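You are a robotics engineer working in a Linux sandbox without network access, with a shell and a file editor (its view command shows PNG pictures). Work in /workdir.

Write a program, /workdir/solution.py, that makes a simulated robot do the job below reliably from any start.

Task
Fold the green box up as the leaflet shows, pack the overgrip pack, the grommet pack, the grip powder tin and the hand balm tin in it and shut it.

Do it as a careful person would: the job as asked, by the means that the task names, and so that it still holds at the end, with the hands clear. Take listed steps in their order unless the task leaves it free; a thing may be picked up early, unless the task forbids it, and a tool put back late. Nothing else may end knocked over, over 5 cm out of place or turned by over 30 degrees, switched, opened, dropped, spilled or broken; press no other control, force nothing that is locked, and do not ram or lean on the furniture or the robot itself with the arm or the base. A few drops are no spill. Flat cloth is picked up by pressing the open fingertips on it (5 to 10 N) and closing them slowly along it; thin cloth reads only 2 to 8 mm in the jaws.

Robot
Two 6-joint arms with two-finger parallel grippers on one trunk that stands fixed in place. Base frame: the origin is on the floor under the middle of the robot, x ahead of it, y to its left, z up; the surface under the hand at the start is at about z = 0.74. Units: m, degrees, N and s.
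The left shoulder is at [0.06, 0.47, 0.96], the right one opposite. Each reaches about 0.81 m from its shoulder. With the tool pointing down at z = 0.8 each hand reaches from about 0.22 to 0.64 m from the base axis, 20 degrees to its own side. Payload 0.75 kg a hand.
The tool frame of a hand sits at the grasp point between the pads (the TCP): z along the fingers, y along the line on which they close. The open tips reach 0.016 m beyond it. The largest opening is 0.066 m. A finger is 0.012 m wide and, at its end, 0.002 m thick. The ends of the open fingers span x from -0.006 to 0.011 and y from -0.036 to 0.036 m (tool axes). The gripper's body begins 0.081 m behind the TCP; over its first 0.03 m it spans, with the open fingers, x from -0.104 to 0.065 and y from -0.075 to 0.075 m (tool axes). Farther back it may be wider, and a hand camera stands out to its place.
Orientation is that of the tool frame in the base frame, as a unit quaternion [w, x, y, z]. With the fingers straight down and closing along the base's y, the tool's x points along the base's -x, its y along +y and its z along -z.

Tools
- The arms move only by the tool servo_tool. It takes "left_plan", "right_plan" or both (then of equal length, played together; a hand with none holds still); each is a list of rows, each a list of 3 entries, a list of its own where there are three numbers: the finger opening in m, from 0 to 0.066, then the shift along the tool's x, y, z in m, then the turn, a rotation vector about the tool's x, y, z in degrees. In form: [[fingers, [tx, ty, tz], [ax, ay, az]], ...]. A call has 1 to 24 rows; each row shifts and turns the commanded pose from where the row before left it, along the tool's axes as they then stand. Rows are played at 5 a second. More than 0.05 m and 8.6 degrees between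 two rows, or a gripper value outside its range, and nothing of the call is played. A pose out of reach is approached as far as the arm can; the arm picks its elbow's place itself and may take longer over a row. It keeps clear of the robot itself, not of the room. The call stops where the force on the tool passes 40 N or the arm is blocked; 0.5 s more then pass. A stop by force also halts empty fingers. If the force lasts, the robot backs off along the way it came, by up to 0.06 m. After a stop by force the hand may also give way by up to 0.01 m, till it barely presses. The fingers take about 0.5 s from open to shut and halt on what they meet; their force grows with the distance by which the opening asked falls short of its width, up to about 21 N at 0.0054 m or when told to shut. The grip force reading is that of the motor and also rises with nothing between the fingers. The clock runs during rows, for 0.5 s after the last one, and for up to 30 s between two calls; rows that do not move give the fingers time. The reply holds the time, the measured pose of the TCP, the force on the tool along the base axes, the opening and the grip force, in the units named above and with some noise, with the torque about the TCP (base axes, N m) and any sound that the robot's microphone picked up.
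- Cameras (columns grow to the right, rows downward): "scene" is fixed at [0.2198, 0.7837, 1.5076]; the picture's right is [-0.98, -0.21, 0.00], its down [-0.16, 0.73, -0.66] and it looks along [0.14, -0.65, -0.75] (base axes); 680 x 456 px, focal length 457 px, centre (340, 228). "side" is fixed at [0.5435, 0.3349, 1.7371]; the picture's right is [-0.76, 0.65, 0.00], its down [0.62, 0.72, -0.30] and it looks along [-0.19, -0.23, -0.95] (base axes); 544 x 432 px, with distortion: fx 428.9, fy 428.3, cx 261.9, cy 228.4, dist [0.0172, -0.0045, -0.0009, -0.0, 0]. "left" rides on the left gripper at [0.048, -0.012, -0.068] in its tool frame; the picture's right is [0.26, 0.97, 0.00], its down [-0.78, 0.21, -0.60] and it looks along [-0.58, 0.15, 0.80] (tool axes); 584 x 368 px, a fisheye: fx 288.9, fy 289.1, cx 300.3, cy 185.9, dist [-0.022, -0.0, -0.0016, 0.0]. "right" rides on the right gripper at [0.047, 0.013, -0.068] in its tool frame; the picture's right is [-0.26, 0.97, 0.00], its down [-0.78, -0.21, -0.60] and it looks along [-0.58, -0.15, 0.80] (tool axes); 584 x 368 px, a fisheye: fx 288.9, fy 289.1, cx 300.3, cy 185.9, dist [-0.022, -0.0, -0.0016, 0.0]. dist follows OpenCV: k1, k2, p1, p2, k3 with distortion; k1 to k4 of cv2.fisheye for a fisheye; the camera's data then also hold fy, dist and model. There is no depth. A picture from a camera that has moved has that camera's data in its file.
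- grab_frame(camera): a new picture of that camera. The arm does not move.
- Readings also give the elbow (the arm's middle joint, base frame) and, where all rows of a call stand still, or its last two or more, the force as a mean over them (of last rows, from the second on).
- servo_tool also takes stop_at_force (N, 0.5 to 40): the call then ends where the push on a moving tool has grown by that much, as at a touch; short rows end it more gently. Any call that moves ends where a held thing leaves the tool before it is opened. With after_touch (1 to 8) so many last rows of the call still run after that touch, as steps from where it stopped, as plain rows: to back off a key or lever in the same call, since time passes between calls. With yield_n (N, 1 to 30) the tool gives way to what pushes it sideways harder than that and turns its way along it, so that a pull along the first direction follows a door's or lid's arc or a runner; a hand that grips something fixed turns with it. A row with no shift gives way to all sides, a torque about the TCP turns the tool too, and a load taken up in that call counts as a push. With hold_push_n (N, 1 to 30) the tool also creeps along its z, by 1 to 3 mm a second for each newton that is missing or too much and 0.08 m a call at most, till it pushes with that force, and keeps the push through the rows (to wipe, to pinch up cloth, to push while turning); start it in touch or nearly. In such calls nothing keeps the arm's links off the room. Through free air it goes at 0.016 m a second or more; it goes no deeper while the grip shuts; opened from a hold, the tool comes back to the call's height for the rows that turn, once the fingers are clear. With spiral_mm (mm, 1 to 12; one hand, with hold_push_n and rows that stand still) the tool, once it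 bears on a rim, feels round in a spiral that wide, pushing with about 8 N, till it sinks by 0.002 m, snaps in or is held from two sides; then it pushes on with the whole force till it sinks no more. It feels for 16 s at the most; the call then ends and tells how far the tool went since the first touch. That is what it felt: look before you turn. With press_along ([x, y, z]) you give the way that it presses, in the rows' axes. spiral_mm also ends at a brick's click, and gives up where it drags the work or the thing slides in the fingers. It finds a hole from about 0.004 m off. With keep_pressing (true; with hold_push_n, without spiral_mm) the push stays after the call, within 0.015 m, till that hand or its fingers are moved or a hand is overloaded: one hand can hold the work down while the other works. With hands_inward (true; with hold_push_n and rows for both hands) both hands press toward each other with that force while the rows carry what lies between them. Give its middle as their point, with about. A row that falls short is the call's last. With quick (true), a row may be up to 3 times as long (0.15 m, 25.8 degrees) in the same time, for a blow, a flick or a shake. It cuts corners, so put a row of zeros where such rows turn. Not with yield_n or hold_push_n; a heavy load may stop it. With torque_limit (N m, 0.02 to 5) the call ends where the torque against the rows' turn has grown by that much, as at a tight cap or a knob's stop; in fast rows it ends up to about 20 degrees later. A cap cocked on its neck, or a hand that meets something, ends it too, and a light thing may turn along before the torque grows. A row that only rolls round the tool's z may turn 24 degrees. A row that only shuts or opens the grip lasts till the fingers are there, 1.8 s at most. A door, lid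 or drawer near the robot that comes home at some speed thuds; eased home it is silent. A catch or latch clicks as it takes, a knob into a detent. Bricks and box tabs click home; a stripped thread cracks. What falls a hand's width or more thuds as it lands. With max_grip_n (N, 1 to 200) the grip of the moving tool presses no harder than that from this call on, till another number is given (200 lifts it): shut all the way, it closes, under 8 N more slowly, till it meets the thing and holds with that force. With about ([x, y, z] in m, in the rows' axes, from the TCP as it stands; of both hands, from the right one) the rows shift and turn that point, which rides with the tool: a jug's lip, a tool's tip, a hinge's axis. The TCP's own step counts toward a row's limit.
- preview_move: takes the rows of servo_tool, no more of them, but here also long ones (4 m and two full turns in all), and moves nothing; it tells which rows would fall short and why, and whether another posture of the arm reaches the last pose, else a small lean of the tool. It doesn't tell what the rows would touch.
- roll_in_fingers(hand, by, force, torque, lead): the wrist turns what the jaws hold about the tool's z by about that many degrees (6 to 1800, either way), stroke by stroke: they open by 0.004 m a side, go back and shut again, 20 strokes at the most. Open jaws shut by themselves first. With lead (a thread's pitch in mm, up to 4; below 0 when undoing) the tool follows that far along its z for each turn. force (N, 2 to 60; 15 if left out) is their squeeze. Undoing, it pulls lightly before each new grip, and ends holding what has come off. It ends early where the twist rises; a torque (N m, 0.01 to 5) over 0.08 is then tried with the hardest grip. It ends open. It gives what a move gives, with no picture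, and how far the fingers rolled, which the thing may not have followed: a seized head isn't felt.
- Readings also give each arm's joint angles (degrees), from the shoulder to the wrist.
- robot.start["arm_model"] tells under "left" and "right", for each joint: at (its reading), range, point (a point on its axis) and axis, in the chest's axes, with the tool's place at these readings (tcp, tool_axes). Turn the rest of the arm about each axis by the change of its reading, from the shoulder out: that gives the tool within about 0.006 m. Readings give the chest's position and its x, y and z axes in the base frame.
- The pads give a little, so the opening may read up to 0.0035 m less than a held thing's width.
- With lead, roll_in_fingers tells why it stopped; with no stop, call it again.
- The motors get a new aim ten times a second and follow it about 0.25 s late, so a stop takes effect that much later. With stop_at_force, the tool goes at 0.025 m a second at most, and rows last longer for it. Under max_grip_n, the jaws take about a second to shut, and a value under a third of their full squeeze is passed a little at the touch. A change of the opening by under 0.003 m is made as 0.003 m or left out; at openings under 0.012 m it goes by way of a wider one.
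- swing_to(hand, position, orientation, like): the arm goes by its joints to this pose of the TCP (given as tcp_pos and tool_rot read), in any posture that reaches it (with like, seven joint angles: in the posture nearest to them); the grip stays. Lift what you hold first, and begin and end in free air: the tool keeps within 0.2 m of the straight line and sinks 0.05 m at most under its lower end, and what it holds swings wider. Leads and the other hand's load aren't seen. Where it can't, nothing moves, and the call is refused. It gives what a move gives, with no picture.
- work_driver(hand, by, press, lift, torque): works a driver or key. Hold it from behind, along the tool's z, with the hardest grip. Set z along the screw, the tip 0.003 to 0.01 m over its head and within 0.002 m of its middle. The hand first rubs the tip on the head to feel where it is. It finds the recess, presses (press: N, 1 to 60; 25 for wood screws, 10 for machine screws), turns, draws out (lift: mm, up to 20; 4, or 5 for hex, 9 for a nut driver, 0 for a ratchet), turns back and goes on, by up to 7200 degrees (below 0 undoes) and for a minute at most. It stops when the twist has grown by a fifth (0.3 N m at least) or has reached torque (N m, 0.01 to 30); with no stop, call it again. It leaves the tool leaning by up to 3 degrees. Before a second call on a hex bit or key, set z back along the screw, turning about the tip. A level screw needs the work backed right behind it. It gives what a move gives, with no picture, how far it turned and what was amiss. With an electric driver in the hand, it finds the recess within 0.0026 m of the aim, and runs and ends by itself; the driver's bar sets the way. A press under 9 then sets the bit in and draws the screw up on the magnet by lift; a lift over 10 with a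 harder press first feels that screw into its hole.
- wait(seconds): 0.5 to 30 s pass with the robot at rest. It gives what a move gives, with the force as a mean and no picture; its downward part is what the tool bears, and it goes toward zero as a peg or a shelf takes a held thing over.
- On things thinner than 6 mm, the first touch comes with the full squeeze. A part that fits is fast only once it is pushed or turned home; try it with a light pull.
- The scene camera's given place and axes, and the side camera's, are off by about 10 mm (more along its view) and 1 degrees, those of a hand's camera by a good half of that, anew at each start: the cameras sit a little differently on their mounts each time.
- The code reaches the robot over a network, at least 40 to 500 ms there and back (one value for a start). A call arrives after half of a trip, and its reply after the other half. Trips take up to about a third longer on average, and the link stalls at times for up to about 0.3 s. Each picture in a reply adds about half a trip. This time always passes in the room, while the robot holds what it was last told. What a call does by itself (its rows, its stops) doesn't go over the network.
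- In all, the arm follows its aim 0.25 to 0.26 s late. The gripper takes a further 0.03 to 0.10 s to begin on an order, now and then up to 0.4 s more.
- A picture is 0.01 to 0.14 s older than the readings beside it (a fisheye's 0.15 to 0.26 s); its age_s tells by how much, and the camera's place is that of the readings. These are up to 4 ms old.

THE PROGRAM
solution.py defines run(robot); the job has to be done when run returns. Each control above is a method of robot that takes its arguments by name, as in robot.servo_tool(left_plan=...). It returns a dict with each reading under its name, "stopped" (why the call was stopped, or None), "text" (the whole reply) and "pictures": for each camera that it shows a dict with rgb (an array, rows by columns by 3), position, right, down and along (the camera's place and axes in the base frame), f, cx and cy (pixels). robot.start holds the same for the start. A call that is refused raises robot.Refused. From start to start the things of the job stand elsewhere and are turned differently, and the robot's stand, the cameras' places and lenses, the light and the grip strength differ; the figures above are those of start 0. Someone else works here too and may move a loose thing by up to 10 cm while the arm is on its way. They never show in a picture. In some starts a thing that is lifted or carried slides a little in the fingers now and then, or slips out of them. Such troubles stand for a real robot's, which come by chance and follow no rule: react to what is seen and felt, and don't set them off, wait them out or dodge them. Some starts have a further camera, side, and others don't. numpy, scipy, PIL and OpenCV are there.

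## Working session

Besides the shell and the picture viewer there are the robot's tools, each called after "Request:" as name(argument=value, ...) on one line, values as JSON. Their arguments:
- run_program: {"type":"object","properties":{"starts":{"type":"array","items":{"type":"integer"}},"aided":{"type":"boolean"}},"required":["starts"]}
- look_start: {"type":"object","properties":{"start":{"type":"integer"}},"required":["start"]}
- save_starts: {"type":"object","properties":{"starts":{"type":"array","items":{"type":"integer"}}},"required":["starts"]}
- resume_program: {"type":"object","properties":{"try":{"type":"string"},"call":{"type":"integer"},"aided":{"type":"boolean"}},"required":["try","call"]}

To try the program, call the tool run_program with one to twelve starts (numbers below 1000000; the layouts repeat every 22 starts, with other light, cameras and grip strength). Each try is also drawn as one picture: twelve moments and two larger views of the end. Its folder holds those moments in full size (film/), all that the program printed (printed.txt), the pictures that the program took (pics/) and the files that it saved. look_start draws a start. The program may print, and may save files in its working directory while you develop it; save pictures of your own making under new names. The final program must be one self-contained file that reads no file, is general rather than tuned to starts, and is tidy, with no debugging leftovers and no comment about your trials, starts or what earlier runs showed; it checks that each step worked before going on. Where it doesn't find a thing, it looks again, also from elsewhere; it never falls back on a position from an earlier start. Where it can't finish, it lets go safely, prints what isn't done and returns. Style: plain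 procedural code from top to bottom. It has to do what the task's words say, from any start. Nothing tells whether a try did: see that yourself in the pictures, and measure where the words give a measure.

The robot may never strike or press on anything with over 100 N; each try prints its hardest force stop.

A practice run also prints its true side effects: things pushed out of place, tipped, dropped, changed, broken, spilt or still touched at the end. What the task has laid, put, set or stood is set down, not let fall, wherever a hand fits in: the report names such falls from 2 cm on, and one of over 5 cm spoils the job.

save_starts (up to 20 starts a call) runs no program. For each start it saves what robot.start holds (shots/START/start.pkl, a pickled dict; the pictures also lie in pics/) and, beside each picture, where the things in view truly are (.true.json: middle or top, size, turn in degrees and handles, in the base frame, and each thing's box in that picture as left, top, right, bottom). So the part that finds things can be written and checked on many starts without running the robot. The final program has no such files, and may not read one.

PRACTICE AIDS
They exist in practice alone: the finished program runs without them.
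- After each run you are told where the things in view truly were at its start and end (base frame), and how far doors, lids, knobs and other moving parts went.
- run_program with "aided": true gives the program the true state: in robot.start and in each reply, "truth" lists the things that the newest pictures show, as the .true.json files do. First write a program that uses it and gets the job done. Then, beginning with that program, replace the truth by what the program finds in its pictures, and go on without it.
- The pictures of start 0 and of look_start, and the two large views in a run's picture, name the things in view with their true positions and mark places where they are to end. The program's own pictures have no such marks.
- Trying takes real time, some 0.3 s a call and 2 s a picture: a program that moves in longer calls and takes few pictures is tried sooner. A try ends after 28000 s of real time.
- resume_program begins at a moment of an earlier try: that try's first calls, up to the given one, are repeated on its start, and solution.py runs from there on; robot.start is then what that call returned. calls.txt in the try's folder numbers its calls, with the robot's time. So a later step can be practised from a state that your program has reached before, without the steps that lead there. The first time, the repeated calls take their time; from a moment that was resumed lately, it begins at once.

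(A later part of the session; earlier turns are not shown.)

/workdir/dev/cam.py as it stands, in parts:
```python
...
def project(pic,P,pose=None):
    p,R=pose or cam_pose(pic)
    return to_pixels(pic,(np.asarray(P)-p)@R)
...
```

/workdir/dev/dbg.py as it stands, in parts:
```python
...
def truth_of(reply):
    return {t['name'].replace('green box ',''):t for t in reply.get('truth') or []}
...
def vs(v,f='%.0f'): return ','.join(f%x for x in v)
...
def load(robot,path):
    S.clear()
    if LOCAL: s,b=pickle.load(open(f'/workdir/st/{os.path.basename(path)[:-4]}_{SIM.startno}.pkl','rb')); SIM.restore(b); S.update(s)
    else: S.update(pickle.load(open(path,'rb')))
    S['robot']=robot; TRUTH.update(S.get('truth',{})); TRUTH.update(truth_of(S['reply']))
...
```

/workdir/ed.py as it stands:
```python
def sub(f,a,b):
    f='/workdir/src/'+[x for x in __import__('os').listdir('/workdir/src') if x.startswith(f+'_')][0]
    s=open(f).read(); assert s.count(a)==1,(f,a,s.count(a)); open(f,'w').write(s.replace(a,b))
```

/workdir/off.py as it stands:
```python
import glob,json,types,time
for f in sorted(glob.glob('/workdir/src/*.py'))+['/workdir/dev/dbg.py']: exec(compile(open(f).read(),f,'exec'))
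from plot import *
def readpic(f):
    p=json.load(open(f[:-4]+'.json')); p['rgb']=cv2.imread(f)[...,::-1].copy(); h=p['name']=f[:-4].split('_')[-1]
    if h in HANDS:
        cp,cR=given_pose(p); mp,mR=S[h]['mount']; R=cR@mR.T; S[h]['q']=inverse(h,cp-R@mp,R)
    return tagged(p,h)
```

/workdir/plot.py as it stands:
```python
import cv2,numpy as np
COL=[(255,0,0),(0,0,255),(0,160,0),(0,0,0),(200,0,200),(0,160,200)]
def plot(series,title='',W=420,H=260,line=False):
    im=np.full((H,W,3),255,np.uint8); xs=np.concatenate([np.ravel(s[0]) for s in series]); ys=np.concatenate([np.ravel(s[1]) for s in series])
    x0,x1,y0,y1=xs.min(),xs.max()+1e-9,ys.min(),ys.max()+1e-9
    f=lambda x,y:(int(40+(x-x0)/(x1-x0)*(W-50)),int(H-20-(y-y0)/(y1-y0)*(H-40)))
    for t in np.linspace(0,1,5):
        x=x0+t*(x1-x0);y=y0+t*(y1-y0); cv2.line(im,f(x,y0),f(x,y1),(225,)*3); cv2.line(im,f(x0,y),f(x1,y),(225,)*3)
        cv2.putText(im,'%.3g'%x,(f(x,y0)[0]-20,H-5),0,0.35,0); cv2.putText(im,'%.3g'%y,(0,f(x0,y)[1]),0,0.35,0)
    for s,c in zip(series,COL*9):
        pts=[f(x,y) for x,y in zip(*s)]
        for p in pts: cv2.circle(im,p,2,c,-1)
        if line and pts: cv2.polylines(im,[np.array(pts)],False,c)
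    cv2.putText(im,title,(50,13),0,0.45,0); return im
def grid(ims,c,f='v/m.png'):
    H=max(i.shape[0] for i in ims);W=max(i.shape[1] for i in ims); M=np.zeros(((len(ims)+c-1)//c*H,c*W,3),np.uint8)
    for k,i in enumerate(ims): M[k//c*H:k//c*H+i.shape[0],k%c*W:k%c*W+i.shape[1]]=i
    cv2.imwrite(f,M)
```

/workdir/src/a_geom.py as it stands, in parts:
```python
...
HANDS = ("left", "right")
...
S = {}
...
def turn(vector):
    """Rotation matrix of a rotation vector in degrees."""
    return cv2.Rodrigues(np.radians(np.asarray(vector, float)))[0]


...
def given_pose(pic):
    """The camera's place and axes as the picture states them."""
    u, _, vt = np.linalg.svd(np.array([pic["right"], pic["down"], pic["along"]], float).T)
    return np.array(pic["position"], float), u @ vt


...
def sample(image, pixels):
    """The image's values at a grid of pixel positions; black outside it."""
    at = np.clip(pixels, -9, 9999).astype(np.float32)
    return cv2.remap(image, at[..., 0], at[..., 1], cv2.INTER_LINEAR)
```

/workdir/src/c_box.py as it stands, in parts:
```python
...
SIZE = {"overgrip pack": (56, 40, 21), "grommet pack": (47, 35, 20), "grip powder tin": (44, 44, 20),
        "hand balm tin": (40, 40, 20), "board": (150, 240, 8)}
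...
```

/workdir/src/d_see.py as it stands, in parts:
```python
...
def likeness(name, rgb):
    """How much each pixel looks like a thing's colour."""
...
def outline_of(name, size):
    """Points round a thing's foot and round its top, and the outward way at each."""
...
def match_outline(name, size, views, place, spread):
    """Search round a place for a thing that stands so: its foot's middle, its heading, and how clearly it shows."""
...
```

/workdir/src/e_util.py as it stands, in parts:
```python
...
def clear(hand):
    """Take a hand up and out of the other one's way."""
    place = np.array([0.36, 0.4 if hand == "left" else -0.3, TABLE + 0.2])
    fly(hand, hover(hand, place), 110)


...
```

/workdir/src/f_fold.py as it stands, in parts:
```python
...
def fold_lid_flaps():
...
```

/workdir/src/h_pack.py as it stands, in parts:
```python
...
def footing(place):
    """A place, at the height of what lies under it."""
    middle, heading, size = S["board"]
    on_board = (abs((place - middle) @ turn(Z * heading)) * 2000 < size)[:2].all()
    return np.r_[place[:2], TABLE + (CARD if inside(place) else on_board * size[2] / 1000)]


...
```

```bash
cd /workdir && for s in 121 122 124 125 126 127 128 129 130; do echo == $s; grep  "spot\|TEST\|SETBACK\|REACH" runs/063_start$s/out.txt | cut -c1-130 | grep -v "(47, 35, 20) 0.[89]\|(40, 40, 20) 0.[89]" | tail -22; done
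```

```text
== 121
[0] REACH no side camera
[139] SETBACK stopped in row 5 (left hand): the force on the tool passed its limit at 40 N (the readings are from after the stop);
[557] spot overgrip pack (56, 40, 21) 0.96 in 63,-182,8 err 3,-2,0 1:   
[561] SETBACK the load has slipped out:   
[574] spot overgrip pack (56, 40, 21) 0.92 in 87,-181,8 err 5,-0,-0 1:   
[578] spot overgrip pack (56, 40, 21) 0.96 in 86,-181,8 err 4,-0,0 -0:   
[590] spot overgrip pack (56, 40, 21) 0.96 in -30,30,3 err 2,-2,-0 -0:   
TEST grommet pack drop 0.30 -> in 119,-132,18 tilt 0 yaw 19.0
[606] SETBACK test:   
[655] spot grip powder tin (44, 44, 20) 0.96 in 82,-284,8 err 5,-1,-0 -4:   
TEST grip powder tin drop 0.28 -> in 68,-242,18 tilt 0 yaw 64.0
[662] SETBACK test:   
[675] spot grip powder tin (44, 44, 20) 0.96 in 73,-244,8 err 4,-2,0 -64:   
[679] spot grip powder tin (44, 44, 20) 0.96 in 72,-244,8 err 4,-2,-0 -64:   
[691] spot grip powder tin (44, 44, 20) 0.95 in 29,-23,3 err 3,-2,-0 62:   
[695] spot grip powder tin (44, 44, 20) 0.95 in 29,-23,3 err 3,-2,-0 62:   
REACH right -28,-28,80 q 63,71,-21,2,104,-23
[708] SETBACK the right hand does not reach:   
[733] spot hand balm tin (40, 20, 40) 0.64 in -30,-28,3 err 2,-3,0 -89:   
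[737] spot hand balm tin (40, 40, 20) 0.77 in -30,-26,3 err 3,-1,-0 -59:   
[741] spot hand balm tin (40, 40, 20) 0.76 in -30,-27,3 err 3,-2,0 -59:   
== 122
[622] spot overgrip pack (56, 40, 21) 0.95 in 211,-166,8 err 8,1,0 1:   
REACH right 211,-167,70 q 42,73,-31,-15,104,-58
[622] SETBACK the right hand does not reach:   
[636] spot overgrip pack (56, 40, 21) 0.96 in 210,-167,8 err 8,1,0 2:   
[648] spot overgrip pack (56, 40, 21) 0.96 in -29,36,3 err 3,1,-0 1:   
REACH right 235,-244,70 q 36,72,12,-16,102,-65
[658] SETBACK the right hand does not reach:   
[705] spot grip powder tin (44, 44, 20) 0.96 in 108,-193,8 err 8,1,-0 82:   
REACH right 111,-192,31 q 57,41,112,-113,44,151
[708] SETBACK the right hand does not reach:   
REACH right 121,-190,98 q 38,70,13,12,114,29
[721] spot grip powder tin (44, 44, 20) 0.96 in 109,-195,8 err 9,2,0 82:   
[733] spot grip powder tin (44, 44, 20) 0.96 in 30,-27,3 err 5,2,0 30:   
[737] spot grip powder tin (44, 44, 20) 0.95 in 30,-27,3 err 5,2,0 30:   
REACH right 134,-269,15 q 36,30,116,-30,4,-144
[749] SETBACK the right hand does not reach:   
[776] spot hand balm tin (40, 40, 20) 0.77 in -30,-23,3 err 5,1,0 29:   
[780] spot hand balm tin (40, 40, 20) 0.78 in -30,-24,3 err 5,1,-0 29:   
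== 124
[635] spot overgrip pack (56, 40, 21) 0.85 in 98,-253,8 err 9,-5,0 -0:   
TEST overgrip pack drop 0.24 -> in 67,-214,18 tilt 15 yaw -76.0
[642] SETBACK test:   
[655] spot overgrip pack (56, 40, 21) 0.91 in 78,-222,8 err 11,-9,0 -0:   
[659] spot overgrip pack (56, 40, 21) 0.93 in 77,-221,8 err 10,-8,0 0:   
[671] spot overgrip pack (56, 40, 21) 0.96 in -30,-16,3 err 11,-2,0 -1: y=115  
[682] spot overgrip pack (56, 40, 21) 0.95 in -28,33,3 err 10,-2,-0 -1:   
REACH right 128,-327,25 q 41,28,125,-123,20,143
[694] SETBACK the right hand does not reach:   
REACH right 144,-322,37 q 29,80,12,9,127,17
REACH right 156,-317,92 q 28,75,-1,9,132,18
[708] SETBACK the thing is not in the hand:   
[721] spot grommet pack (35, 20, 47) 0.91 in 133,-291,8 err 12,-26,-0 1:   
[761] spot grip powder tin (44, 44, 20) 0.95 in -2,-290,8 err 9,-2,-0 76:   
REACH ["out of reach, approached as far as the arm can: row 17 (row 17: the arm would meet the robot's body; short by 0.003 m and 
[762] SETBACK a pose is out of reach:   
[775] spot grip powder tin (44, 44, 20) 0.95 in -2,-291,8 err 9,-2,-0 76:   
[787] spot grip powder tin (44, 44, 20) 0.95 in 29,-23,3 err 11,-2,-0 54:   
[791] spot grip powder tin (44, 44, 20) 0.95 in 29,-23,3 err 11,-2,-0 54:   
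TEST hand balm tin drop 0.50 -> in -5,-203,10 tilt 180 yaw -61.0
[807] SETBACK test:   
[820] spot hand balm tin (40, 20, 40) 0.25 in -2,-387,8 err -23,-182,8 -83:   
== 125
[895] SETBACK a pose is out of reach:   
[908] spot hand balm tin (40, 20, 40) 0.62 in -147,-156,0 err -4,0,-10 9:   
REACH ["out of reach, approached as far as the arm can: row 4 (row 4: the arm would meet the robot's body; short by 0.006 m and 6.
[909] SETBACK a pose is out of reach:   
[922] spot hand balm tin (40, 20, 40) 0.59 in -149,-155,-0 err -6,2,-10 17:   
[943] spot hand balm tin (40, 20, 40) 0.65 in -145,-157,0 err -2,-0,-10 4:   
REACH ["out of reach, approached as far as the arm can: row 4 (row 4: the arm would meet the robot's body; short by 0.006 m and 6.
[944] SETBACK a pose is out of reach:   
[957] spot hand balm tin (40, 20, 40) 0.65 in -146,-157,0 err -3,0,-10 6:   
REACH ["out of reach, approached as far as the arm can: row 4 (row 4: the arm would meet the robot's body; short by 0.006 m and 6.
[958] SETBACK a pose is out of reach:   
[971] spot hand balm tin (40, 20, 40) 0.60 in -148,-156,0 err -5,1,-10 11:   
[992] spot hand balm tin (40, 20, 40) 0.62 in -145,-157,-0 err -2,-0,-10 5:   
REACH ["out of reach, approached as far as the arm can: row 4 (row 4: the arm would meet the robot's body; short by 0.006 m and 6.
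[993] SETBACK a pose is out of reach:   
[1006] spot hand balm tin (40, 20, 40) 0.65 in -147,-156,0 err -4,0,-10 8:   
REACH ["out of reach, approached as far as the arm can: row 4 (row 4: the arm would meet the robot's body; short by 0.006 m and 6.
[1007] SETBACK a pose is out of reach:   
[1020] spot hand balm tin (40, 20, 40) 0.61 in -148,-156,0 err -5,1,-10 10:   
REACH ["out of reach, approached as far as the arm can: row 4 (row 4: the arm would meet the robot's body; short by 0.006 m and 6.
[1021] SETBACK a pose is out of reach:   
[1034] spot hand balm tin (40, 20, 40) 0.59 in -146,-157,-0 err -3,-0,-10 5:   
== 126
[612] spot overgrip pack (56, 40, 21) 0.96 in 31,-322,8 err 0,2,0 1:   
TEST overgrip pack drop 0.36 -> in 17,-239,17 tilt 15 yaw 27.0
[619] SETBACK test:   
[633] spot overgrip pack (40, 21, 56) 0.35 in 13,-275,8 err -8,-34,1 -49:   
[643] spot overgrip pack (56, 40, 21) 0.86 in 18,-235,-0 err 2,4,-7 2:   
[655] spot overgrip pack (56, 40, 21) 0.78 in -31,-23,3 err -2,2,-1 1:   
[666] spot overgrip pack (56, 40, 21) 0.79 in -30,32,3 err -3,2,0 1: y=108  
TEST grommet pack drop 0.74 -> in 59,-112,10 tilt 0 yaw 38.0
[683] SETBACK test:   
[697] spot grommet pack (47, 35, 20) 0.00 in 59,-354,8 err -29,-241,8 14:   
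[740] spot grip powder tin (44, 44, 20) 0.96 in 57,-420,8 err 5,1,0 -9:   
TEST grip powder tin drop 0.39 -> in 81,-255,21 tilt 7 yaw 22.0
[747] SETBACK test:   
[761] spot grip powder tin (44, 20, 44) 0.09 in 8,-393,8 err -78,-117,-3 -15:   
[771] spot grip powder tin (44, 44, 20) 0.95 in 77,-266,8 err 3,2,-3 -22:   
[783] spot grip powder tin (44, 44, 20) 0.96 in 30,-27,3 err -1,3,-0 -73:   
[787] spot grip powder tin (44, 44, 20) 0.95 in 31,-27,3 err -1,4,-0 -73:   
REACH right 123,-414,32 q 20,53,65,8,96,-172
[801] SETBACK the right hand does not reach:   
== 127
[54] SETBACK stopped in row 10 (left hand): the force on the tool passed its limit at 40 N (the readings are from after the stop);
[238] SETBACK stopped in row 14 (left hand): the force on the tool passed its limit at 40 N (the readings are from after the stop)
[550] spot overgrip pack (56, 40, 21) 0.96 in 17,-185,8 err 2,-3,0 -0:   
TEST overgrip pack stand 40 -> in 18,-187,28 tilt 90 yaw 5.0
[557] SETBACK test:   
[571] spot overgrip pack (56, 21, 40) 0.86 in 23,-189,8 err 5,-3,-10 -0:   
[580] spot overgrip pack (56, 40, 21) 0.96 in 26,-206,8 err 2,-3,-0 -1:   
[584] spot overgrip pack (56, 40, 21) 0.96 in 25,-206,8 err 2,-3,-0 -0:   
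[596] spot overgrip pack (56, 40, 21) 0.96 in -31,-17,3 err 4,-1,-1 -1:   
[607] spot overgrip pack (56, 40, 21) 0.96 in -29,33,3 err 5,-1,-0 -0:   
TEST grommet pack drop 0.45 -> in 72,-122,21 tilt 6 yaw 30.0
[624] SETBACK test:   
[675] spot grip powder tin (44, 44, 20) 0.95 in 36,-304,8 err 1,-3,0 -4:   
TEST grip powder tin drop 0.89 -> in 27,-94,10 tilt 0 yaw 21.0
[682] SETBACK test: y=133  
[696] spot grip powder tin (44, 44, 20) 0.00 in -6,-283,8 err -49,-180,8 -21:   
[706] spot grip powder tin (44, 44, 20) 0.94 in 30,-102,0 err 3,-3,0 -21:   
[718] spot grip powder tin (44, 44, 20) 0.84 in 30,-28,3 err 4,-2,-0 -44: x=362 y=140  
[722] spot grip powder tin (44, 44, 20) 0.76 in 30,-28,3 err 4,-2,0 -44:   
REACH right 110,-286,70 q 39,77,-16,-3,129,-6
[732] SETBACK the right hand does not reach:   
== 128
[78] SETBACK stopped in row 16 (left hand): the force on the tool passed its limit at 40 N (the readings are from after the stop);
[614] spot overgrip pack (56, 40, 21) 0.96 in 220,-222,8 err 6,1,-0 1:   
REACH right 78,-106,80 q 53,71,-20,-5,108,-27
[618] SETBACK the right hand does not reach:   
[632] spot overgrip pack (56, 40, 21) 0.96 in 219,-221,8 err 6,2,0 0:   
[644] spot overgrip pack (56, 40, 21) 0.81 in -32,-15,3 err 3,3,-0 -0: RBE=85  
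[655] spot overgrip pack (56, 40, 21) 0.79 in -29,30,3 err 3,3,0 -0:   
TEST grommet pack drop 0.39 -> in 161,-230,18 tilt 0 yaw -99.0
[672] SETBACK test:   
[686] spot grommet pack (35, 20, 47) 0.53 in 178,-256,8 err 12,-29,-0 4:   
[729] spot grip powder tin (44, 44, 20) 0.96 in 101,-208,8 err 5,1,-0 -74:   
TEST grip powder tin drop 0.73 -> in 55,-124,10 tilt 0 yaw -99.0
[736] SETBACK test: y=111  
[750] spot grip powder tin (44, 20, 44) 0.23 in 122,-178,8 err 65,-56,8 -87:   
[760] spot grip powder tin (44, 44, 20) 0.96 in 55,-127,-0 err 4,1,-0 -81:   
[772] spot grip powder tin (44, 44, 20) 0.95 in 29,-25,3 err 3,1,0 73:   
[776] spot grip powder tin (44, 44, 20) 0.96 in 29,-25,3 err 3,1,0 73:   
TEST hand balm tin drop 0.14 -> in 115,-237,18 tilt 0 yaw -99.0
[793] SETBACK test:   
[807] spot hand balm tin (40, 20, 40) 0.50 in 118,-246,8 err 2,-9,-0 48:   
== 129
[590] SETBACK test:   
[604] spot overgrip pack (56, 40, 21) 0.00 in 43,-441,8 err -23,-283,8 28:   
[614] spot overgrip pack (56, 40, 21) 0.96 in 29,-157,0 err 5,1,0 1:   
[626] spot overgrip pack (56, 40, 21) 0.96 in -31,33,3 err 4,0,0 0:   
TEST grommet pack drop 0.44 -> in -5,-258,25 tilt 90 yaw -156.0
[643] SETBACK test:   
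[657] spot grommet pack (47, 35, 20) 0.00 in -26,-481,8 err -54,-218,-7 28:   
[667] spot grommet pack (47, 20, 35) 0.91 in -0,-257,8 err 5,0,-7 0:   
[679] SETBACK the thing is not in the hand:   
[726] spot grip powder tin (44, 44, 20) 0.96 in 59,-295,8 err 6,1,0 -20:   
TEST grip powder tin stand 44 -> in 54,-290,30 tilt 90 yaw -178.0
[733] SETBACK test:   
[747] spot grip powder tin (44, 20, 44) 0.87 in 60,-288,8 err 6,1,-12 -1:   
[756] spot grip powder tin (44, 44, 20) 0.96 in 62,-309,8 err 6,0,-0 -17:   
[760] spot grip powder tin (44, 44, 20) 0.96 in 62,-310,8 err 6,0,-0 -17:   
[772] spot grip powder tin (44, 44, 20) 0.96 in 28,-27,3 err 4,0,-0 -69:   
[776] spot grip powder tin (44, 44, 20) 0.94 in 28,-27,3 err 4,0,0 -69:   
TEST hand balm tin drop 0.24 -> in -42,-276,28 tilt 90 yaw 166.0
[793] SETBACK test:   
[807] spot hand balm tin (40, 20, 40) 0.75 in -35,-276,8 err 7,-0,-10 -20:   
[811] spot hand balm tin (40, 20, 40) 0.83 in -36,-275,8 err 6,-0,-10 -0:   
[815] spot hand balm tin (40, 20, 40) 0.80 in -36,-276,8 err 6,-1,-10 1:   
== 130
[576] SETBACK stopped in row 9 (left hand): the force on the tool passed its limit at 40 N (the readings are from after the stop);
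[706] spot overgrip pack (56, 40, 21) 0.96 in -39,-241,8 err 1,3,0 0:   
[709] SETBACK the thing is not in the hand:   
[723] spot overgrip pack (40, 21, 56) 0.81 in -27,-291,8 err -18,16,0 1:   
[727] spot overgrip pack (56, 40, 21) 0.96 in -6,-303,8 err 1,2,-0 1:   
[731] spot overgrip pack (56, 40, 21) 0.96 in -7,-302,8 err 1,2,-0 0:   
[743] spot overgrip pack (56, 40, 21) 0.94 in -30,-20,3 err 1,2,-0 -1:   
[754] spot overgrip pack (56, 40, 21) 0.88 in -30,35,3 err 1,3,-0 1:   
TEST grommet pack stand 35 -> in 42,-248,25 tilt 90 yaw -3.0
[771] SETBACK test:   
[785] spot grommet pack (47, 20, 35) 0.91 in 41,-245,8 err 0,2,-7 -0:   
[827] spot grip powder tin (44, 44, 20) 0.90 in -34,-349,8 err 1,3,0 3:   
TEST grip powder tin drop 0.44 -> in -6,-225,18 tilt 180 yaw -44.0
[834] SETBACK test:   
[848] spot grip powder tin (44, 44, 20) 0.08 in -89,-315,8 err -93,-78,-0 44:   
[858] spot grip powder tin (44, 44, 20) 0.94 in -7,-223,8 err 1,3,0 44:   
[870] spot grip powder tin (44, 44, 20) 0.95 in 29,-26,3 err 1,3,0 20:   
[874] spot grip powder tin (44, 44, 20) 0.96 in 29,-26,3 err 1,2,0 20:   
TEST hand balm tin drop 0.85 -> in -9,-111,10 tilt 0 yaw 35.0
[891] SETBACK test:   
REACH right -21,-71,173 q 63,62,6,-5,103,-12
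[904] spot hand balm tin (40, 40, 20) 0.33 in 88,-316,8 err 69,-217,8 -35:   
```

```bash
cd /workdir && cat > t41.py <<'E'
import glob,cv2,numpy as np,sys
key=lambda p:int(p.split('/')[-1].split('_')[0])
P=sorted(glob.glob('runs/063_start123/pics/*.png'),key=key)
print([ (key(p),p.split('_')[-1][:-4]) for p in P[-70:]])
R=[p for p in P if 'right' in p]
E
python t41.py; cat mont.py
```

```text
[(627, 'side'), (629, 'right'), (633, 'right'), (640, 'scene'), (647, 'scene'), (648, 'side'), (650, 'left'), (654, 'right'), (658, 'right'), (670, 'left'), (681, 'left'), (684, 'scene'), (685, 'side'), (687, 'right'), (691, 'right'), (698, 'scene'), (705, 'scene'), (706, 'side'), (708, 'left'), (712, 'right'), (715, 'scene'), (716, 'side'), (718, 'right'), (722, 'right'), (733, 'scene'), (734, 'side'), (736, 'left'), (740, 'right'), (751, 'scene'), (752, 'side'), (754, 'left'), (758, 'right'), (769, 'scene'), (770, 'side'), (772, 'left'), (776, 'right'), (780, 'right'), (790, 'scene'), (791, 'side'), (793, 'left'), (797, 'right'), (808, 'scene'), (809, 'side'), (811, 'left'), (815, 'right'), (825, 'scene'), (826, 'side'), (828, 'left'), (832, 'right'), (843, 'scene'), (844, 'side'), (846, 'left'), (850, 'right'), (861, 'scene'), (862, 'side'), (864, 'left'), (868, 'right'), (878, 'scene'), (879, 'side'), (881, 'left'), (885, 'right'), (896, 'scene'), (897, 'side'), (899, 'left'), (903, 'right'), (914, 'scene'), (915, 'side'), (917, 'left'), (921, 'right'), (925, 'right')]
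import cv2,sys,numpy as np
# mont.py out cols scale files... ; prefix r: rotates by 180
out,cols,sc=sys.argv[1],int(sys.argv[2]),float(sys.argv[3])
ims=[]
for f in sys.argv[4:]:
    im=cv2.imread(f)
    if ('left' in f or 'right' in f) : im=im[::-1,::-1].copy()
    im=cv2.resize(im,None,fx=sc,fy=sc,interpolation=cv2.INTER_CUBIC if sc>1 else cv2.INTER_AREA)
    cv2.putText(im,f.split('/')[-1][:-4],(5,18),0,0.55,(0,255,255),1); ims.append(im)
H=max(i.shape[0] for i in ims);W=max(i.shape[1] for i in ims)
rows=(len(ims)+cols-1)//cols
M=np.zeros((rows*H,cols*W,3),np.uint8)
for k,i in enumerate(ims): M[k//cols*H:k//cols*H+i.shape[0],k%cols*W:k%cols*W+i.shape[1]]=i
cv2.imwrite(out,M)
```

```bash
cd /workdir && d=runs/063_start123/pics; python mont.py v/m.png 2 1 $d/712_right.png $d/722_right.png $d/776_right.png $d/850_right.png
```

```text
(no output)
```

View /workdir/v/m.png

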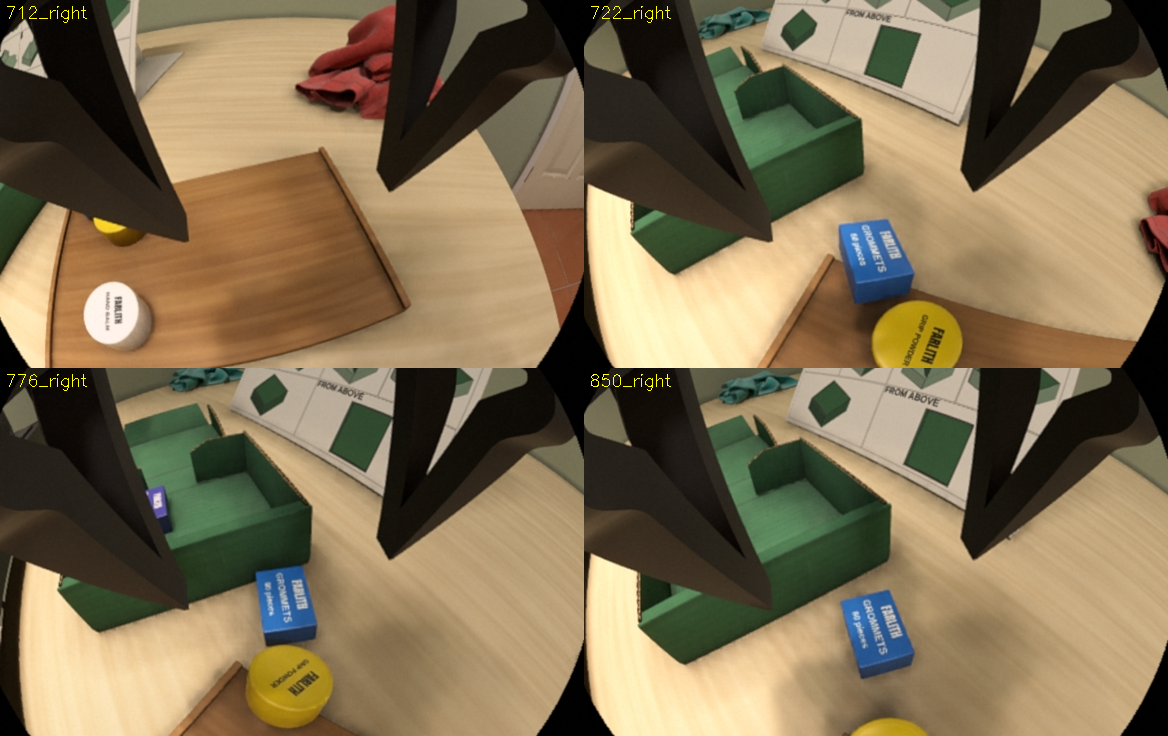

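```bash
cd /workdir && cat > t41.py <<'E'
exec(open('/workdir/off.py').read())
import json,glob,time
camera_pose=lambda pic,x=None: given_pose(pic)
def ld(p):
    d=json.load(open(p[:-3]+'json')); d['rgb']=np.float32(cv2.imread(p)[...,::-1]); return d
n='grommet pack'; ims=[]
for k in (722,776,850,925):
    pic=ld(f'runs/063_start123/pics/{k}_right.png'); L=likeness(n,pic['rgb']); v=[(pic,given_pose(pic),L)]
    ys,xs=np.nonzero(L>.9); cx,cy=int(np.median(xs)),int(np.median(ys))
    im=pic['rgb'][...,::-1].astype(np.uint8); K=4
    A=cv2.resize(im[cy-55:cy+55,cx-55:cx+55],None,fx=K,fy=K,interpolation=cv2.INTER_CUBIC); B=cv2.cvtColor(cv2.resize((L*255).astype(np.uint8)[cy-55:cy+55,cx-55:cx+55],None,fx=K,fy=K),8)
    s=''
    for size,col in (((47,35,20),(0,0,255)),((35,20,47),(0,255,0))):
        a,h,c=match_outline(n,size,v,np.array([.45,-.1,.74]),.33); s+=f' | {vs(a*1000)} {h:.0f} {c:.2f}'
        lo,hi,out=outline_of(n,size); R=turn(Z*h)
        for P in (lo,hi):
            for u in project(pic,given_pose(pic),a+P@R.T): 
                for I in (A,B): cv2.circle(I,(int((u[0]-cx+55.5)*K),int((u[1]-cy+55.5)*K)),2,col,-1)
    print(k,s); ims.append(np.vstack([A,B]))
cv2.imwrite('v/m.png',np.hstack(ims))
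E
python t41.py
```

```text
722  | 392,-59,740 64 0.77 | 381,-65,740 60 0.83
776  | 407,-17,740 68 0.87 | 403,-33,740 67 0.85
850  | 411,-3,740 67 0.91 | 400,-11,740 -113 0.86
925  | 432,28,740 61 0.88 | 420,21,740 62 0.83
```

View /workdir/v/m.png

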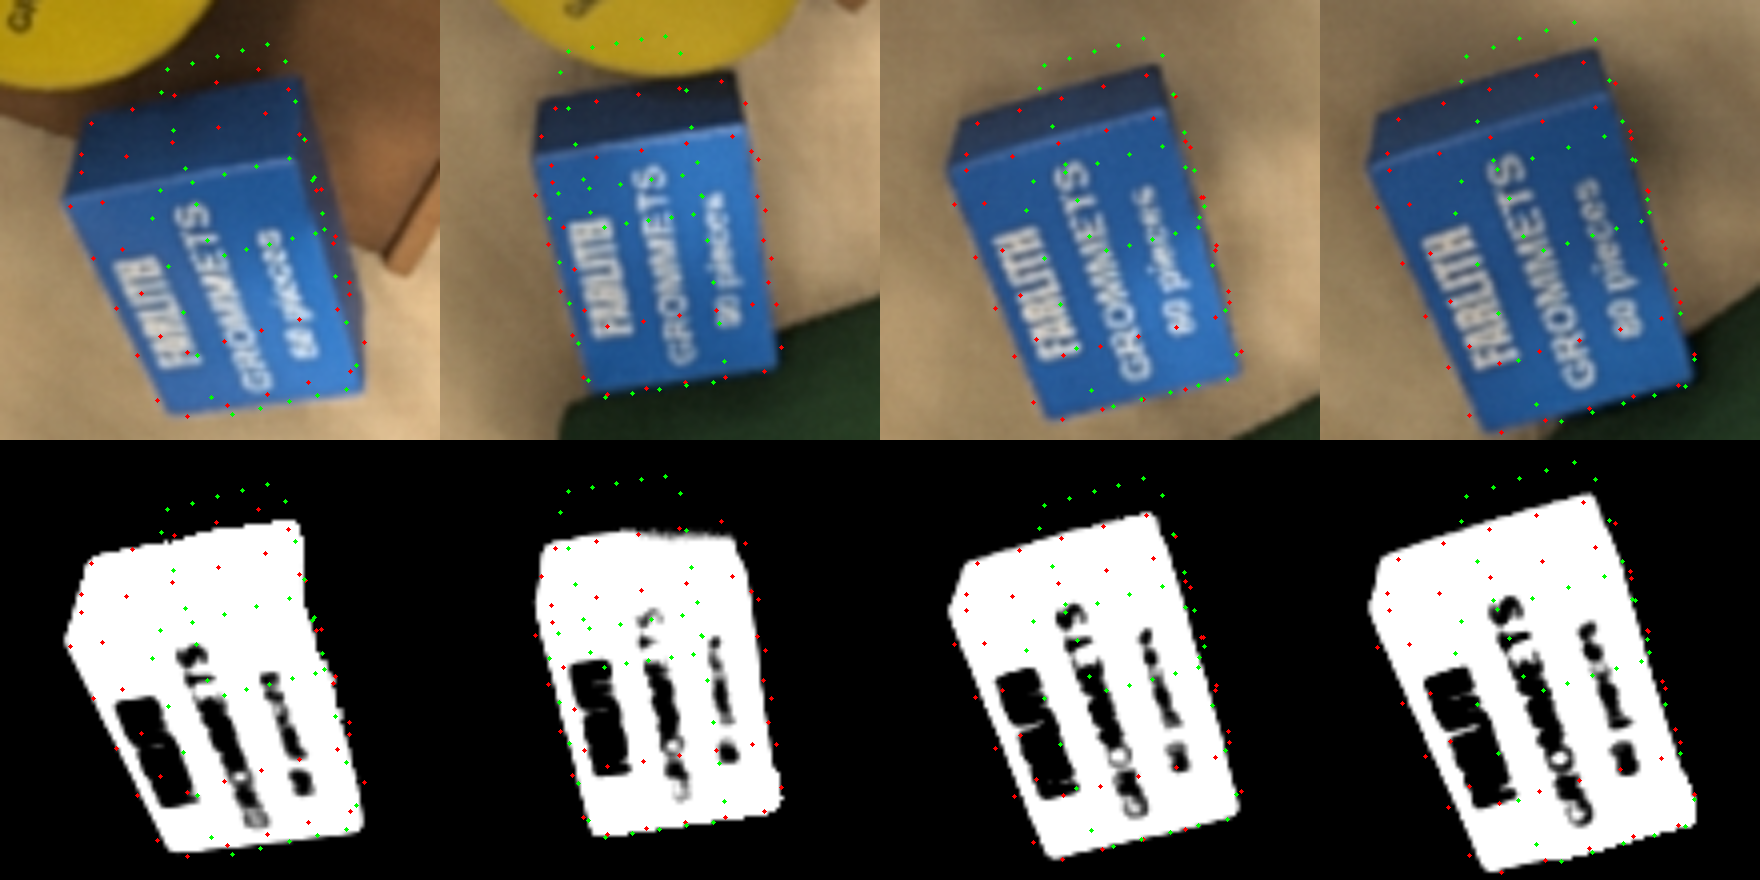

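```bash
cd /workdir && cat > t42.py <<'E'
exec(open('/workdir/off.py').read())
import re,sys
key=lambda p:int(p.split('/')[-1].split('_')[0])
def cases(run):
    LOG=pickle.load(open(f'runs/{run}/log.pkl','rb')); S.clear(); S.update(pickle.load(open(f'runs/{run}/fold_lid_flaps.pkl','rb')))
    P=[p for p in sorted(glob.glob(f'runs/{run}/pics/*.png'),key=key) if key(p)>0]; G=[e for e in LOG if e['tool']=='grab_frame']
    assert len(P)==len(G),(len(P),len(G))
    spots={int(m[1]):m[2] for m in re.finditer(r'\[(\d+)\] spot ([a-z ]+) \(',open(f'runs/{run}/out.txt').read())}
    for p,e in zip(P,G):
        if e['call'] in spots and e['camera'] in HANDS:
            n=spots[e['call']]; T=truth_of(e)
            if n not in T: continue
            S['x']=e['x']; pic=readpic(p); yield p,n,T[n],pic
if __name__=='__main__':
  run=sys.argv[1]
  for p,n,t,pic in cases(run):
    v=[(pic,camera_pose(pic),likeness(n,pic['rgb']))]; l,w,h=SIZE[n]; place=footing(np.array(t['centre']))
    r=[match_outline(n,s,v,place,0.04)[2] for s in ((l,w,h),(l,h,w),(w,h,l))]
    edge=30<t['tilt']<150
    if edge or r[0]<.8: print(p[5:],n[:9],'tilt',t['tilt'],'z %.0f'%(t['centre'][2]*1000-740),vs(r,'%.2f'),'EDGE' if edge else '', '' if (r[0]<.75 and max(r[1:])-.05>r[0])==edge else 'WRONG')
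E
python - <<'E'
from ed import sub
sub('d',"""                inner, outer = (sample(image, project(pic, pose, p)) for p in (top - way, skyline + way))
""","""                inner, outer = (sample(image, project(pic, pose, p)) for p in (top - way, skyline + way))
                if size != SIZE[name]:
                    inner = np.minimum(inner, sample(image, project(pic, pose, skyline - 2 * way)))
""")
E
nproc; for s in 121 122 123 124 125 126 127 128 129 130; do python t42.py 063_start$s > /tmp/o$s.txt 2>&1 & done; wait; cat /tmp/o1[23]?.txt | cut -c1-120
```

```text
2
063_start121/pics/770_right.png hand balm tilt 0 z 13 0.63,0.63,0.63  
063_start121/pics/774_right.png hand balm tilt 0 z 13 0.78,0.67,0.67  
063_start121/pics/778_right.png hand balm tilt 0 z 13 0.77,0.67,0.67  
063_start122/pics/818_right.png hand balm tilt 0 z 13 0.76,0.68,0.68  
063_start122/pics/822_right.png hand balm tilt 0 z 13 0.79,0.71,0.71  
063_start123/pics/712_right.png grommet p tilt 15 z 17 0.00,0.00,0.00  
063_start123/pics/722_right.png grommet p tilt 15 z 17 0.70,0.56,0.55  
063_start123/pics/740_right.png grommet p tilt 14 z 17 0.76,0.50,0.57  
063_start123/pics/758_right.png grommet p tilt 10 z 15 0.79,0.51,0.47  
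063_start123/pics/776_right.png grommet p tilt 0 z 10 0.79,0.60,0.50  
063_start123/pics/780_right.png grommet p tilt 0 z 10 0.72,0.38,0.62  
063_start123/pics/797_right.png grommet p tilt 0 z 10 0.72,0.53,0.54  
063_start123/pics/815_right.png grommet p tilt 0 z 10 0.72,0.58,0.59  
063_start123/pics/832_right.png grommet p tilt 0 z 10 0.72,0.54,0.58  
063_start123/pics/850_right.png grommet p tilt 0 z 10 0.72,0.58,0.56  
063_start123/pics/868_right.png grommet p tilt 0 z 10 0.72,0.58,0.61  
063_start123/pics/885_right.png grommet p tilt 0 z 10 0.72,0.58,0.54  
063_start123/pics/903_right.png grommet p tilt 0 z 10 0.72,0.58,0.46  
063_start123/pics/921_right.png grommet p tilt 0 z 10 0.75,0.58,0.52  
063_start123/pics/925_right.png grommet p tilt 0 z 10 0.76,0.57,0.55  
063_start124/pics/855_right.png hand balm tilt 180 z 10 0.66,0.67,0.67  
063_start125/pics/725_right.png grommet p tilt 90 z 31 0.66,0.43,0.96 EDGE 
063_start125/pics/729_right.png grommet p tilt 90 z 31 0.54,0.66,0.83 EDGE 
063_start125/pics/843_right.png hand balm tilt 90 z 20 0.49,0.34,0.34 EDGE WRONG
063_start125/pics/864_right.png hand balm tilt 90 z 20 0.44,0.63,0.63 EDGE 
063_start125/pics/878_right.png hand balm tilt 90 z 20 0.42,0.53,0.53 EDGE 
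063_start125/pics/893_right.png hand balm tilt 90 z 20 0.42,0.60,0.60 EDGE 
063_start125/pics/914_right.png hand balm tilt 90 z 20 0.48,0.63,0.63 EDGE 
063_start125/pics/928_right.png hand balm tilt 90 z 20 0.48,0.65,0.65 EDGE 
063_start125/pics/942_right.png hand balm tilt 90 z 20 0.35,0.58,0.58 EDGE 
063_start125/pics/956_right.png hand balm tilt 90 z 20 0.40,0.53,0.53 EDGE 
063_start125/pics/977_right.png hand balm tilt 90 z 20 0.47,0.63,0.63 EDGE 
063_start125/pics/991_right.png hand balm tilt 90 z 20 0.43,0.62,0.62 EDGE 
063_start125/pics/1005_right.png hand balm tilt 90 z 20 0.41,0.55,0.55 EDGE 
063_start125/pics/1026_right.png hand balm tilt 90 z 20 0.44,0.60,0.60 EDGE 
063_start125/pics/1040_right.png hand balm tilt 90 z 20 0.44,0.63,0.63 EDGE 
063_start125/pics/1054_right.png hand balm tilt 90 z 20 0.40,0.56,0.56 EDGE 
063_start125/pics/1068_right.png hand balm tilt 90 z 20 0.42,0.59,0.59 EDGE 
063_start126/pics/690_left.png overgrip  tilt 0 z 14 0.76,0.52,0.35  
063_start126/pics/701_left.png overgrip  tilt 0 z 13 0.78,0.44,0.55  
063_start126/pics/796_right.png grip powd tilt 7 z 21 0.10,0.13,0.13  
063_start127/pics/609_right.png overgrip  tilt 90 z 28 0.39,0.74,0.56 EDGE 
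063_start127/pics/735_right.png grip powd tilt 0 z 10 0.09,0.06,0.06  
063_start127/pics/761_right.png grip powd tilt 0 z 13 0.77,0.66,0.66  
063_start128/pics/688_left.png overgrip  tilt 0 z 13 0.78,0.35,0.48  
063_start128/pics/719_right.png grommet p tilt 0 z 18 0.60,0.45,0.56  
063_start128/pics/840_right.png hand balm tilt 0 z 18 0.68,0.65,0.65  
063_start129/pics/691_right.png grommet p tilt 90 z 25 0.44,0.44,0.42 EDGE WRONG
063_start129/pics/701_right.png grommet p tilt 90 z 25 0.39,0.82,0.90 EDGE 
063_start129/pics/781_right.png grip powd tilt 90 z 30 0.44,0.90,0.90 EDGE 
063_start129/pics/841_right.png hand balm tilt 90 z 28 0.78,0.76,0.76 EDGE WRONG
063_start129/pics/845_right.png hand balm tilt 90 z 28 0.55,0.83,0.83 EDGE 
063_start129/pics/849_right.png hand balm tilt 90 z 28 0.52,0.81,0.81 EDGE 
063_start130/pics/824_right.png grommet p tilt 90 z 25 0.52,0.77,0.65 EDGE 
063_start130/pics/943_right.png hand balm tilt 0 z 10 0.65,0.54,0.54  
```

```bash
cd /workdir && python - <<'E'
from ed import sub
sub('d',"skyline - 2 * way","skyline - way")
E
for s in 121 123 124 125 127 128 129 130; do python t42.py 063_start$s > /tmp/o$s.txt 2>&1 & done; wait; cat /tmp/o1{21,23,24,25,27,28,29,30}.txt | cut -c8-120 | grep -v "125/pics/9\|125/pics/10\|123/pics/8"
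```

```text
rt121/pics/770_right.png hand balm tilt 0 z 13 0.63,0.61,0.61  
rt121/pics/774_right.png hand balm tilt 0 z 13 0.78,0.66,0.66  
rt121/pics/778_right.png hand balm tilt 0 z 13 0.77,0.65,0.65  
rt123/pics/712_right.png grommet p tilt 15 z 17 0.00,0.00,0.00  
rt123/pics/722_right.png grommet p tilt 15 z 17 0.70,0.55,0.52  
rt123/pics/740_right.png grommet p tilt 14 z 17 0.76,0.50,0.54  
rt123/pics/758_right.png grommet p tilt 10 z 15 0.79,0.46,0.44  
rt123/pics/776_right.png grommet p tilt 0 z 10 0.79,0.59,0.50  
rt123/pics/780_right.png grommet p tilt 0 z 10 0.72,0.58,0.62  
rt123/pics/797_right.png grommet p tilt 0 z 10 0.72,0.52,0.51  
rt123/pics/903_right.png grommet p tilt 0 z 10 0.72,0.57,0.46  
rt123/pics/921_right.png grommet p tilt 0 z 10 0.75,0.54,0.57  
rt123/pics/925_right.png grommet p tilt 0 z 10 0.76,0.57,0.62  
rt124/pics/855_right.png hand balm tilt 180 z 10 0.66,0.67,0.67  
rt125/pics/725_right.png grommet p tilt 90 z 31 0.66,0.43,0.96 EDGE 
rt125/pics/729_right.png grommet p tilt 90 z 31 0.54,0.66,0.70 EDGE 
rt125/pics/843_right.png hand balm tilt 90 z 20 0.49,0.47,0.47 EDGE WRONG
rt125/pics/864_right.png hand balm tilt 90 z 20 0.44,0.63,0.63 EDGE 
rt125/pics/878_right.png hand balm tilt 90 z 20 0.42,0.52,0.52 EDGE 
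rt125/pics/893_right.png hand balm tilt 90 z 20 0.42,0.59,0.59 EDGE 
rt127/pics/609_right.png overgrip  tilt 90 z 28 0.39,0.72,0.56 EDGE 
rt127/pics/735_right.png grip powd tilt 0 z 10 0.09,0.18,0.18  WRONG
rt127/pics/761_right.png grip powd tilt 0 z 13 0.77,0.53,0.53  
rt128/pics/688_left.png overgrip  tilt 0 z 13 0.78,0.38,0.52  
rt128/pics/719_right.png grommet p tilt 0 z 18 0.60,0.44,0.59  
rt128/pics/840_right.png hand balm tilt 0 z 18 0.68,0.65,0.65  
rt129/pics/691_right.png grommet p tilt 90 z 25 0.44,0.45,0.42 EDGE WRONG
rt129/pics/701_right.png grommet p tilt 90 z 25 0.39,0.82,0.69 EDGE 
rt129/pics/781_right.png grip powd tilt 90 z 30 0.44,0.89,0.89 EDGE 
rt129/pics/841_right.png hand balm tilt 90 z 28 0.78,0.77,0.77 EDGE WRONG
rt129/pics/845_right.png hand balm tilt 90 z 28 0.55,0.80,0.80 EDGE 
rt129/pics/849_right.png hand balm tilt 90 z 28 0.52,0.77,0.77 EDGE 
rt130/pics/824_right.png grommet p tilt 90 z 25 0.52,0.70,0.57 EDGE 
rt130/pics/943_right.png hand balm tilt 0 z 10 0.65,0.54,0.54  
```

```bash
cd /workdir && cp -r src bak/src_1620 && ./mk; cat summ summ.py | head -40; df -h /workdir | tail -1
```

```text
#!/bin/bash
# summ runno : setbacks, stops and the end of each start's log
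for d in runs/$1_*; do echo "== ${d#runs/}"; grep -E "SETBACK|REACH|Error|Setback:" $d/out.txt | sed -E 's/\(the readings.*//; s/the force on the tool passed its limit at//; s/stopped in //' | cut -c1-90; grep -E "press [0-9]+" $d/out.txt | tail -n1 | sed -E 's/miss [-0-9,]+//g; s/ +/ /g'; grep -E "guided" $d/out.txt | cut -d'|' -f1; grep '^\[' $d/out.txt | tail -n1 | sed -E 's/ [0-9]+\/[0-9]+//g; s/\.[0-9]{2}//g' | cut -c1-130; done
import json,pickle,glob,numpy as np
for s in range(24):
    d=pickle.load(open(f'shots/{s}/start.pkl','rb'))
    T={}
    for f in glob.glob(f'shots/{s}/pics/*.true.json'):
        for t in json.load(open(f))['things']: T[t['name']]=t
    print(s,list(d['pictures']), 'L',d['left_tcp_pos'],'R',d['right_tcp_pos'], 'chest',d['chest position'])
    for n in T:
        t=T[n]
        if 'moves' not in t: print('    ',n,t.get('centre',t.get('top')),t.get('size'),t.get('yaw'),t.get('foot_top_z'))
    print('    ',[n for n in T if 'moves' in T[n]])
    for c in ('scene','side'):
        if c in d['pictures']:
            p=d['pictures'][c]; print('    ',c,p['position'],p['along'],p['f'],p['rgb'].shape,p.get('model'))
/dev/vda        252G  3.9G   78G   5% /
```

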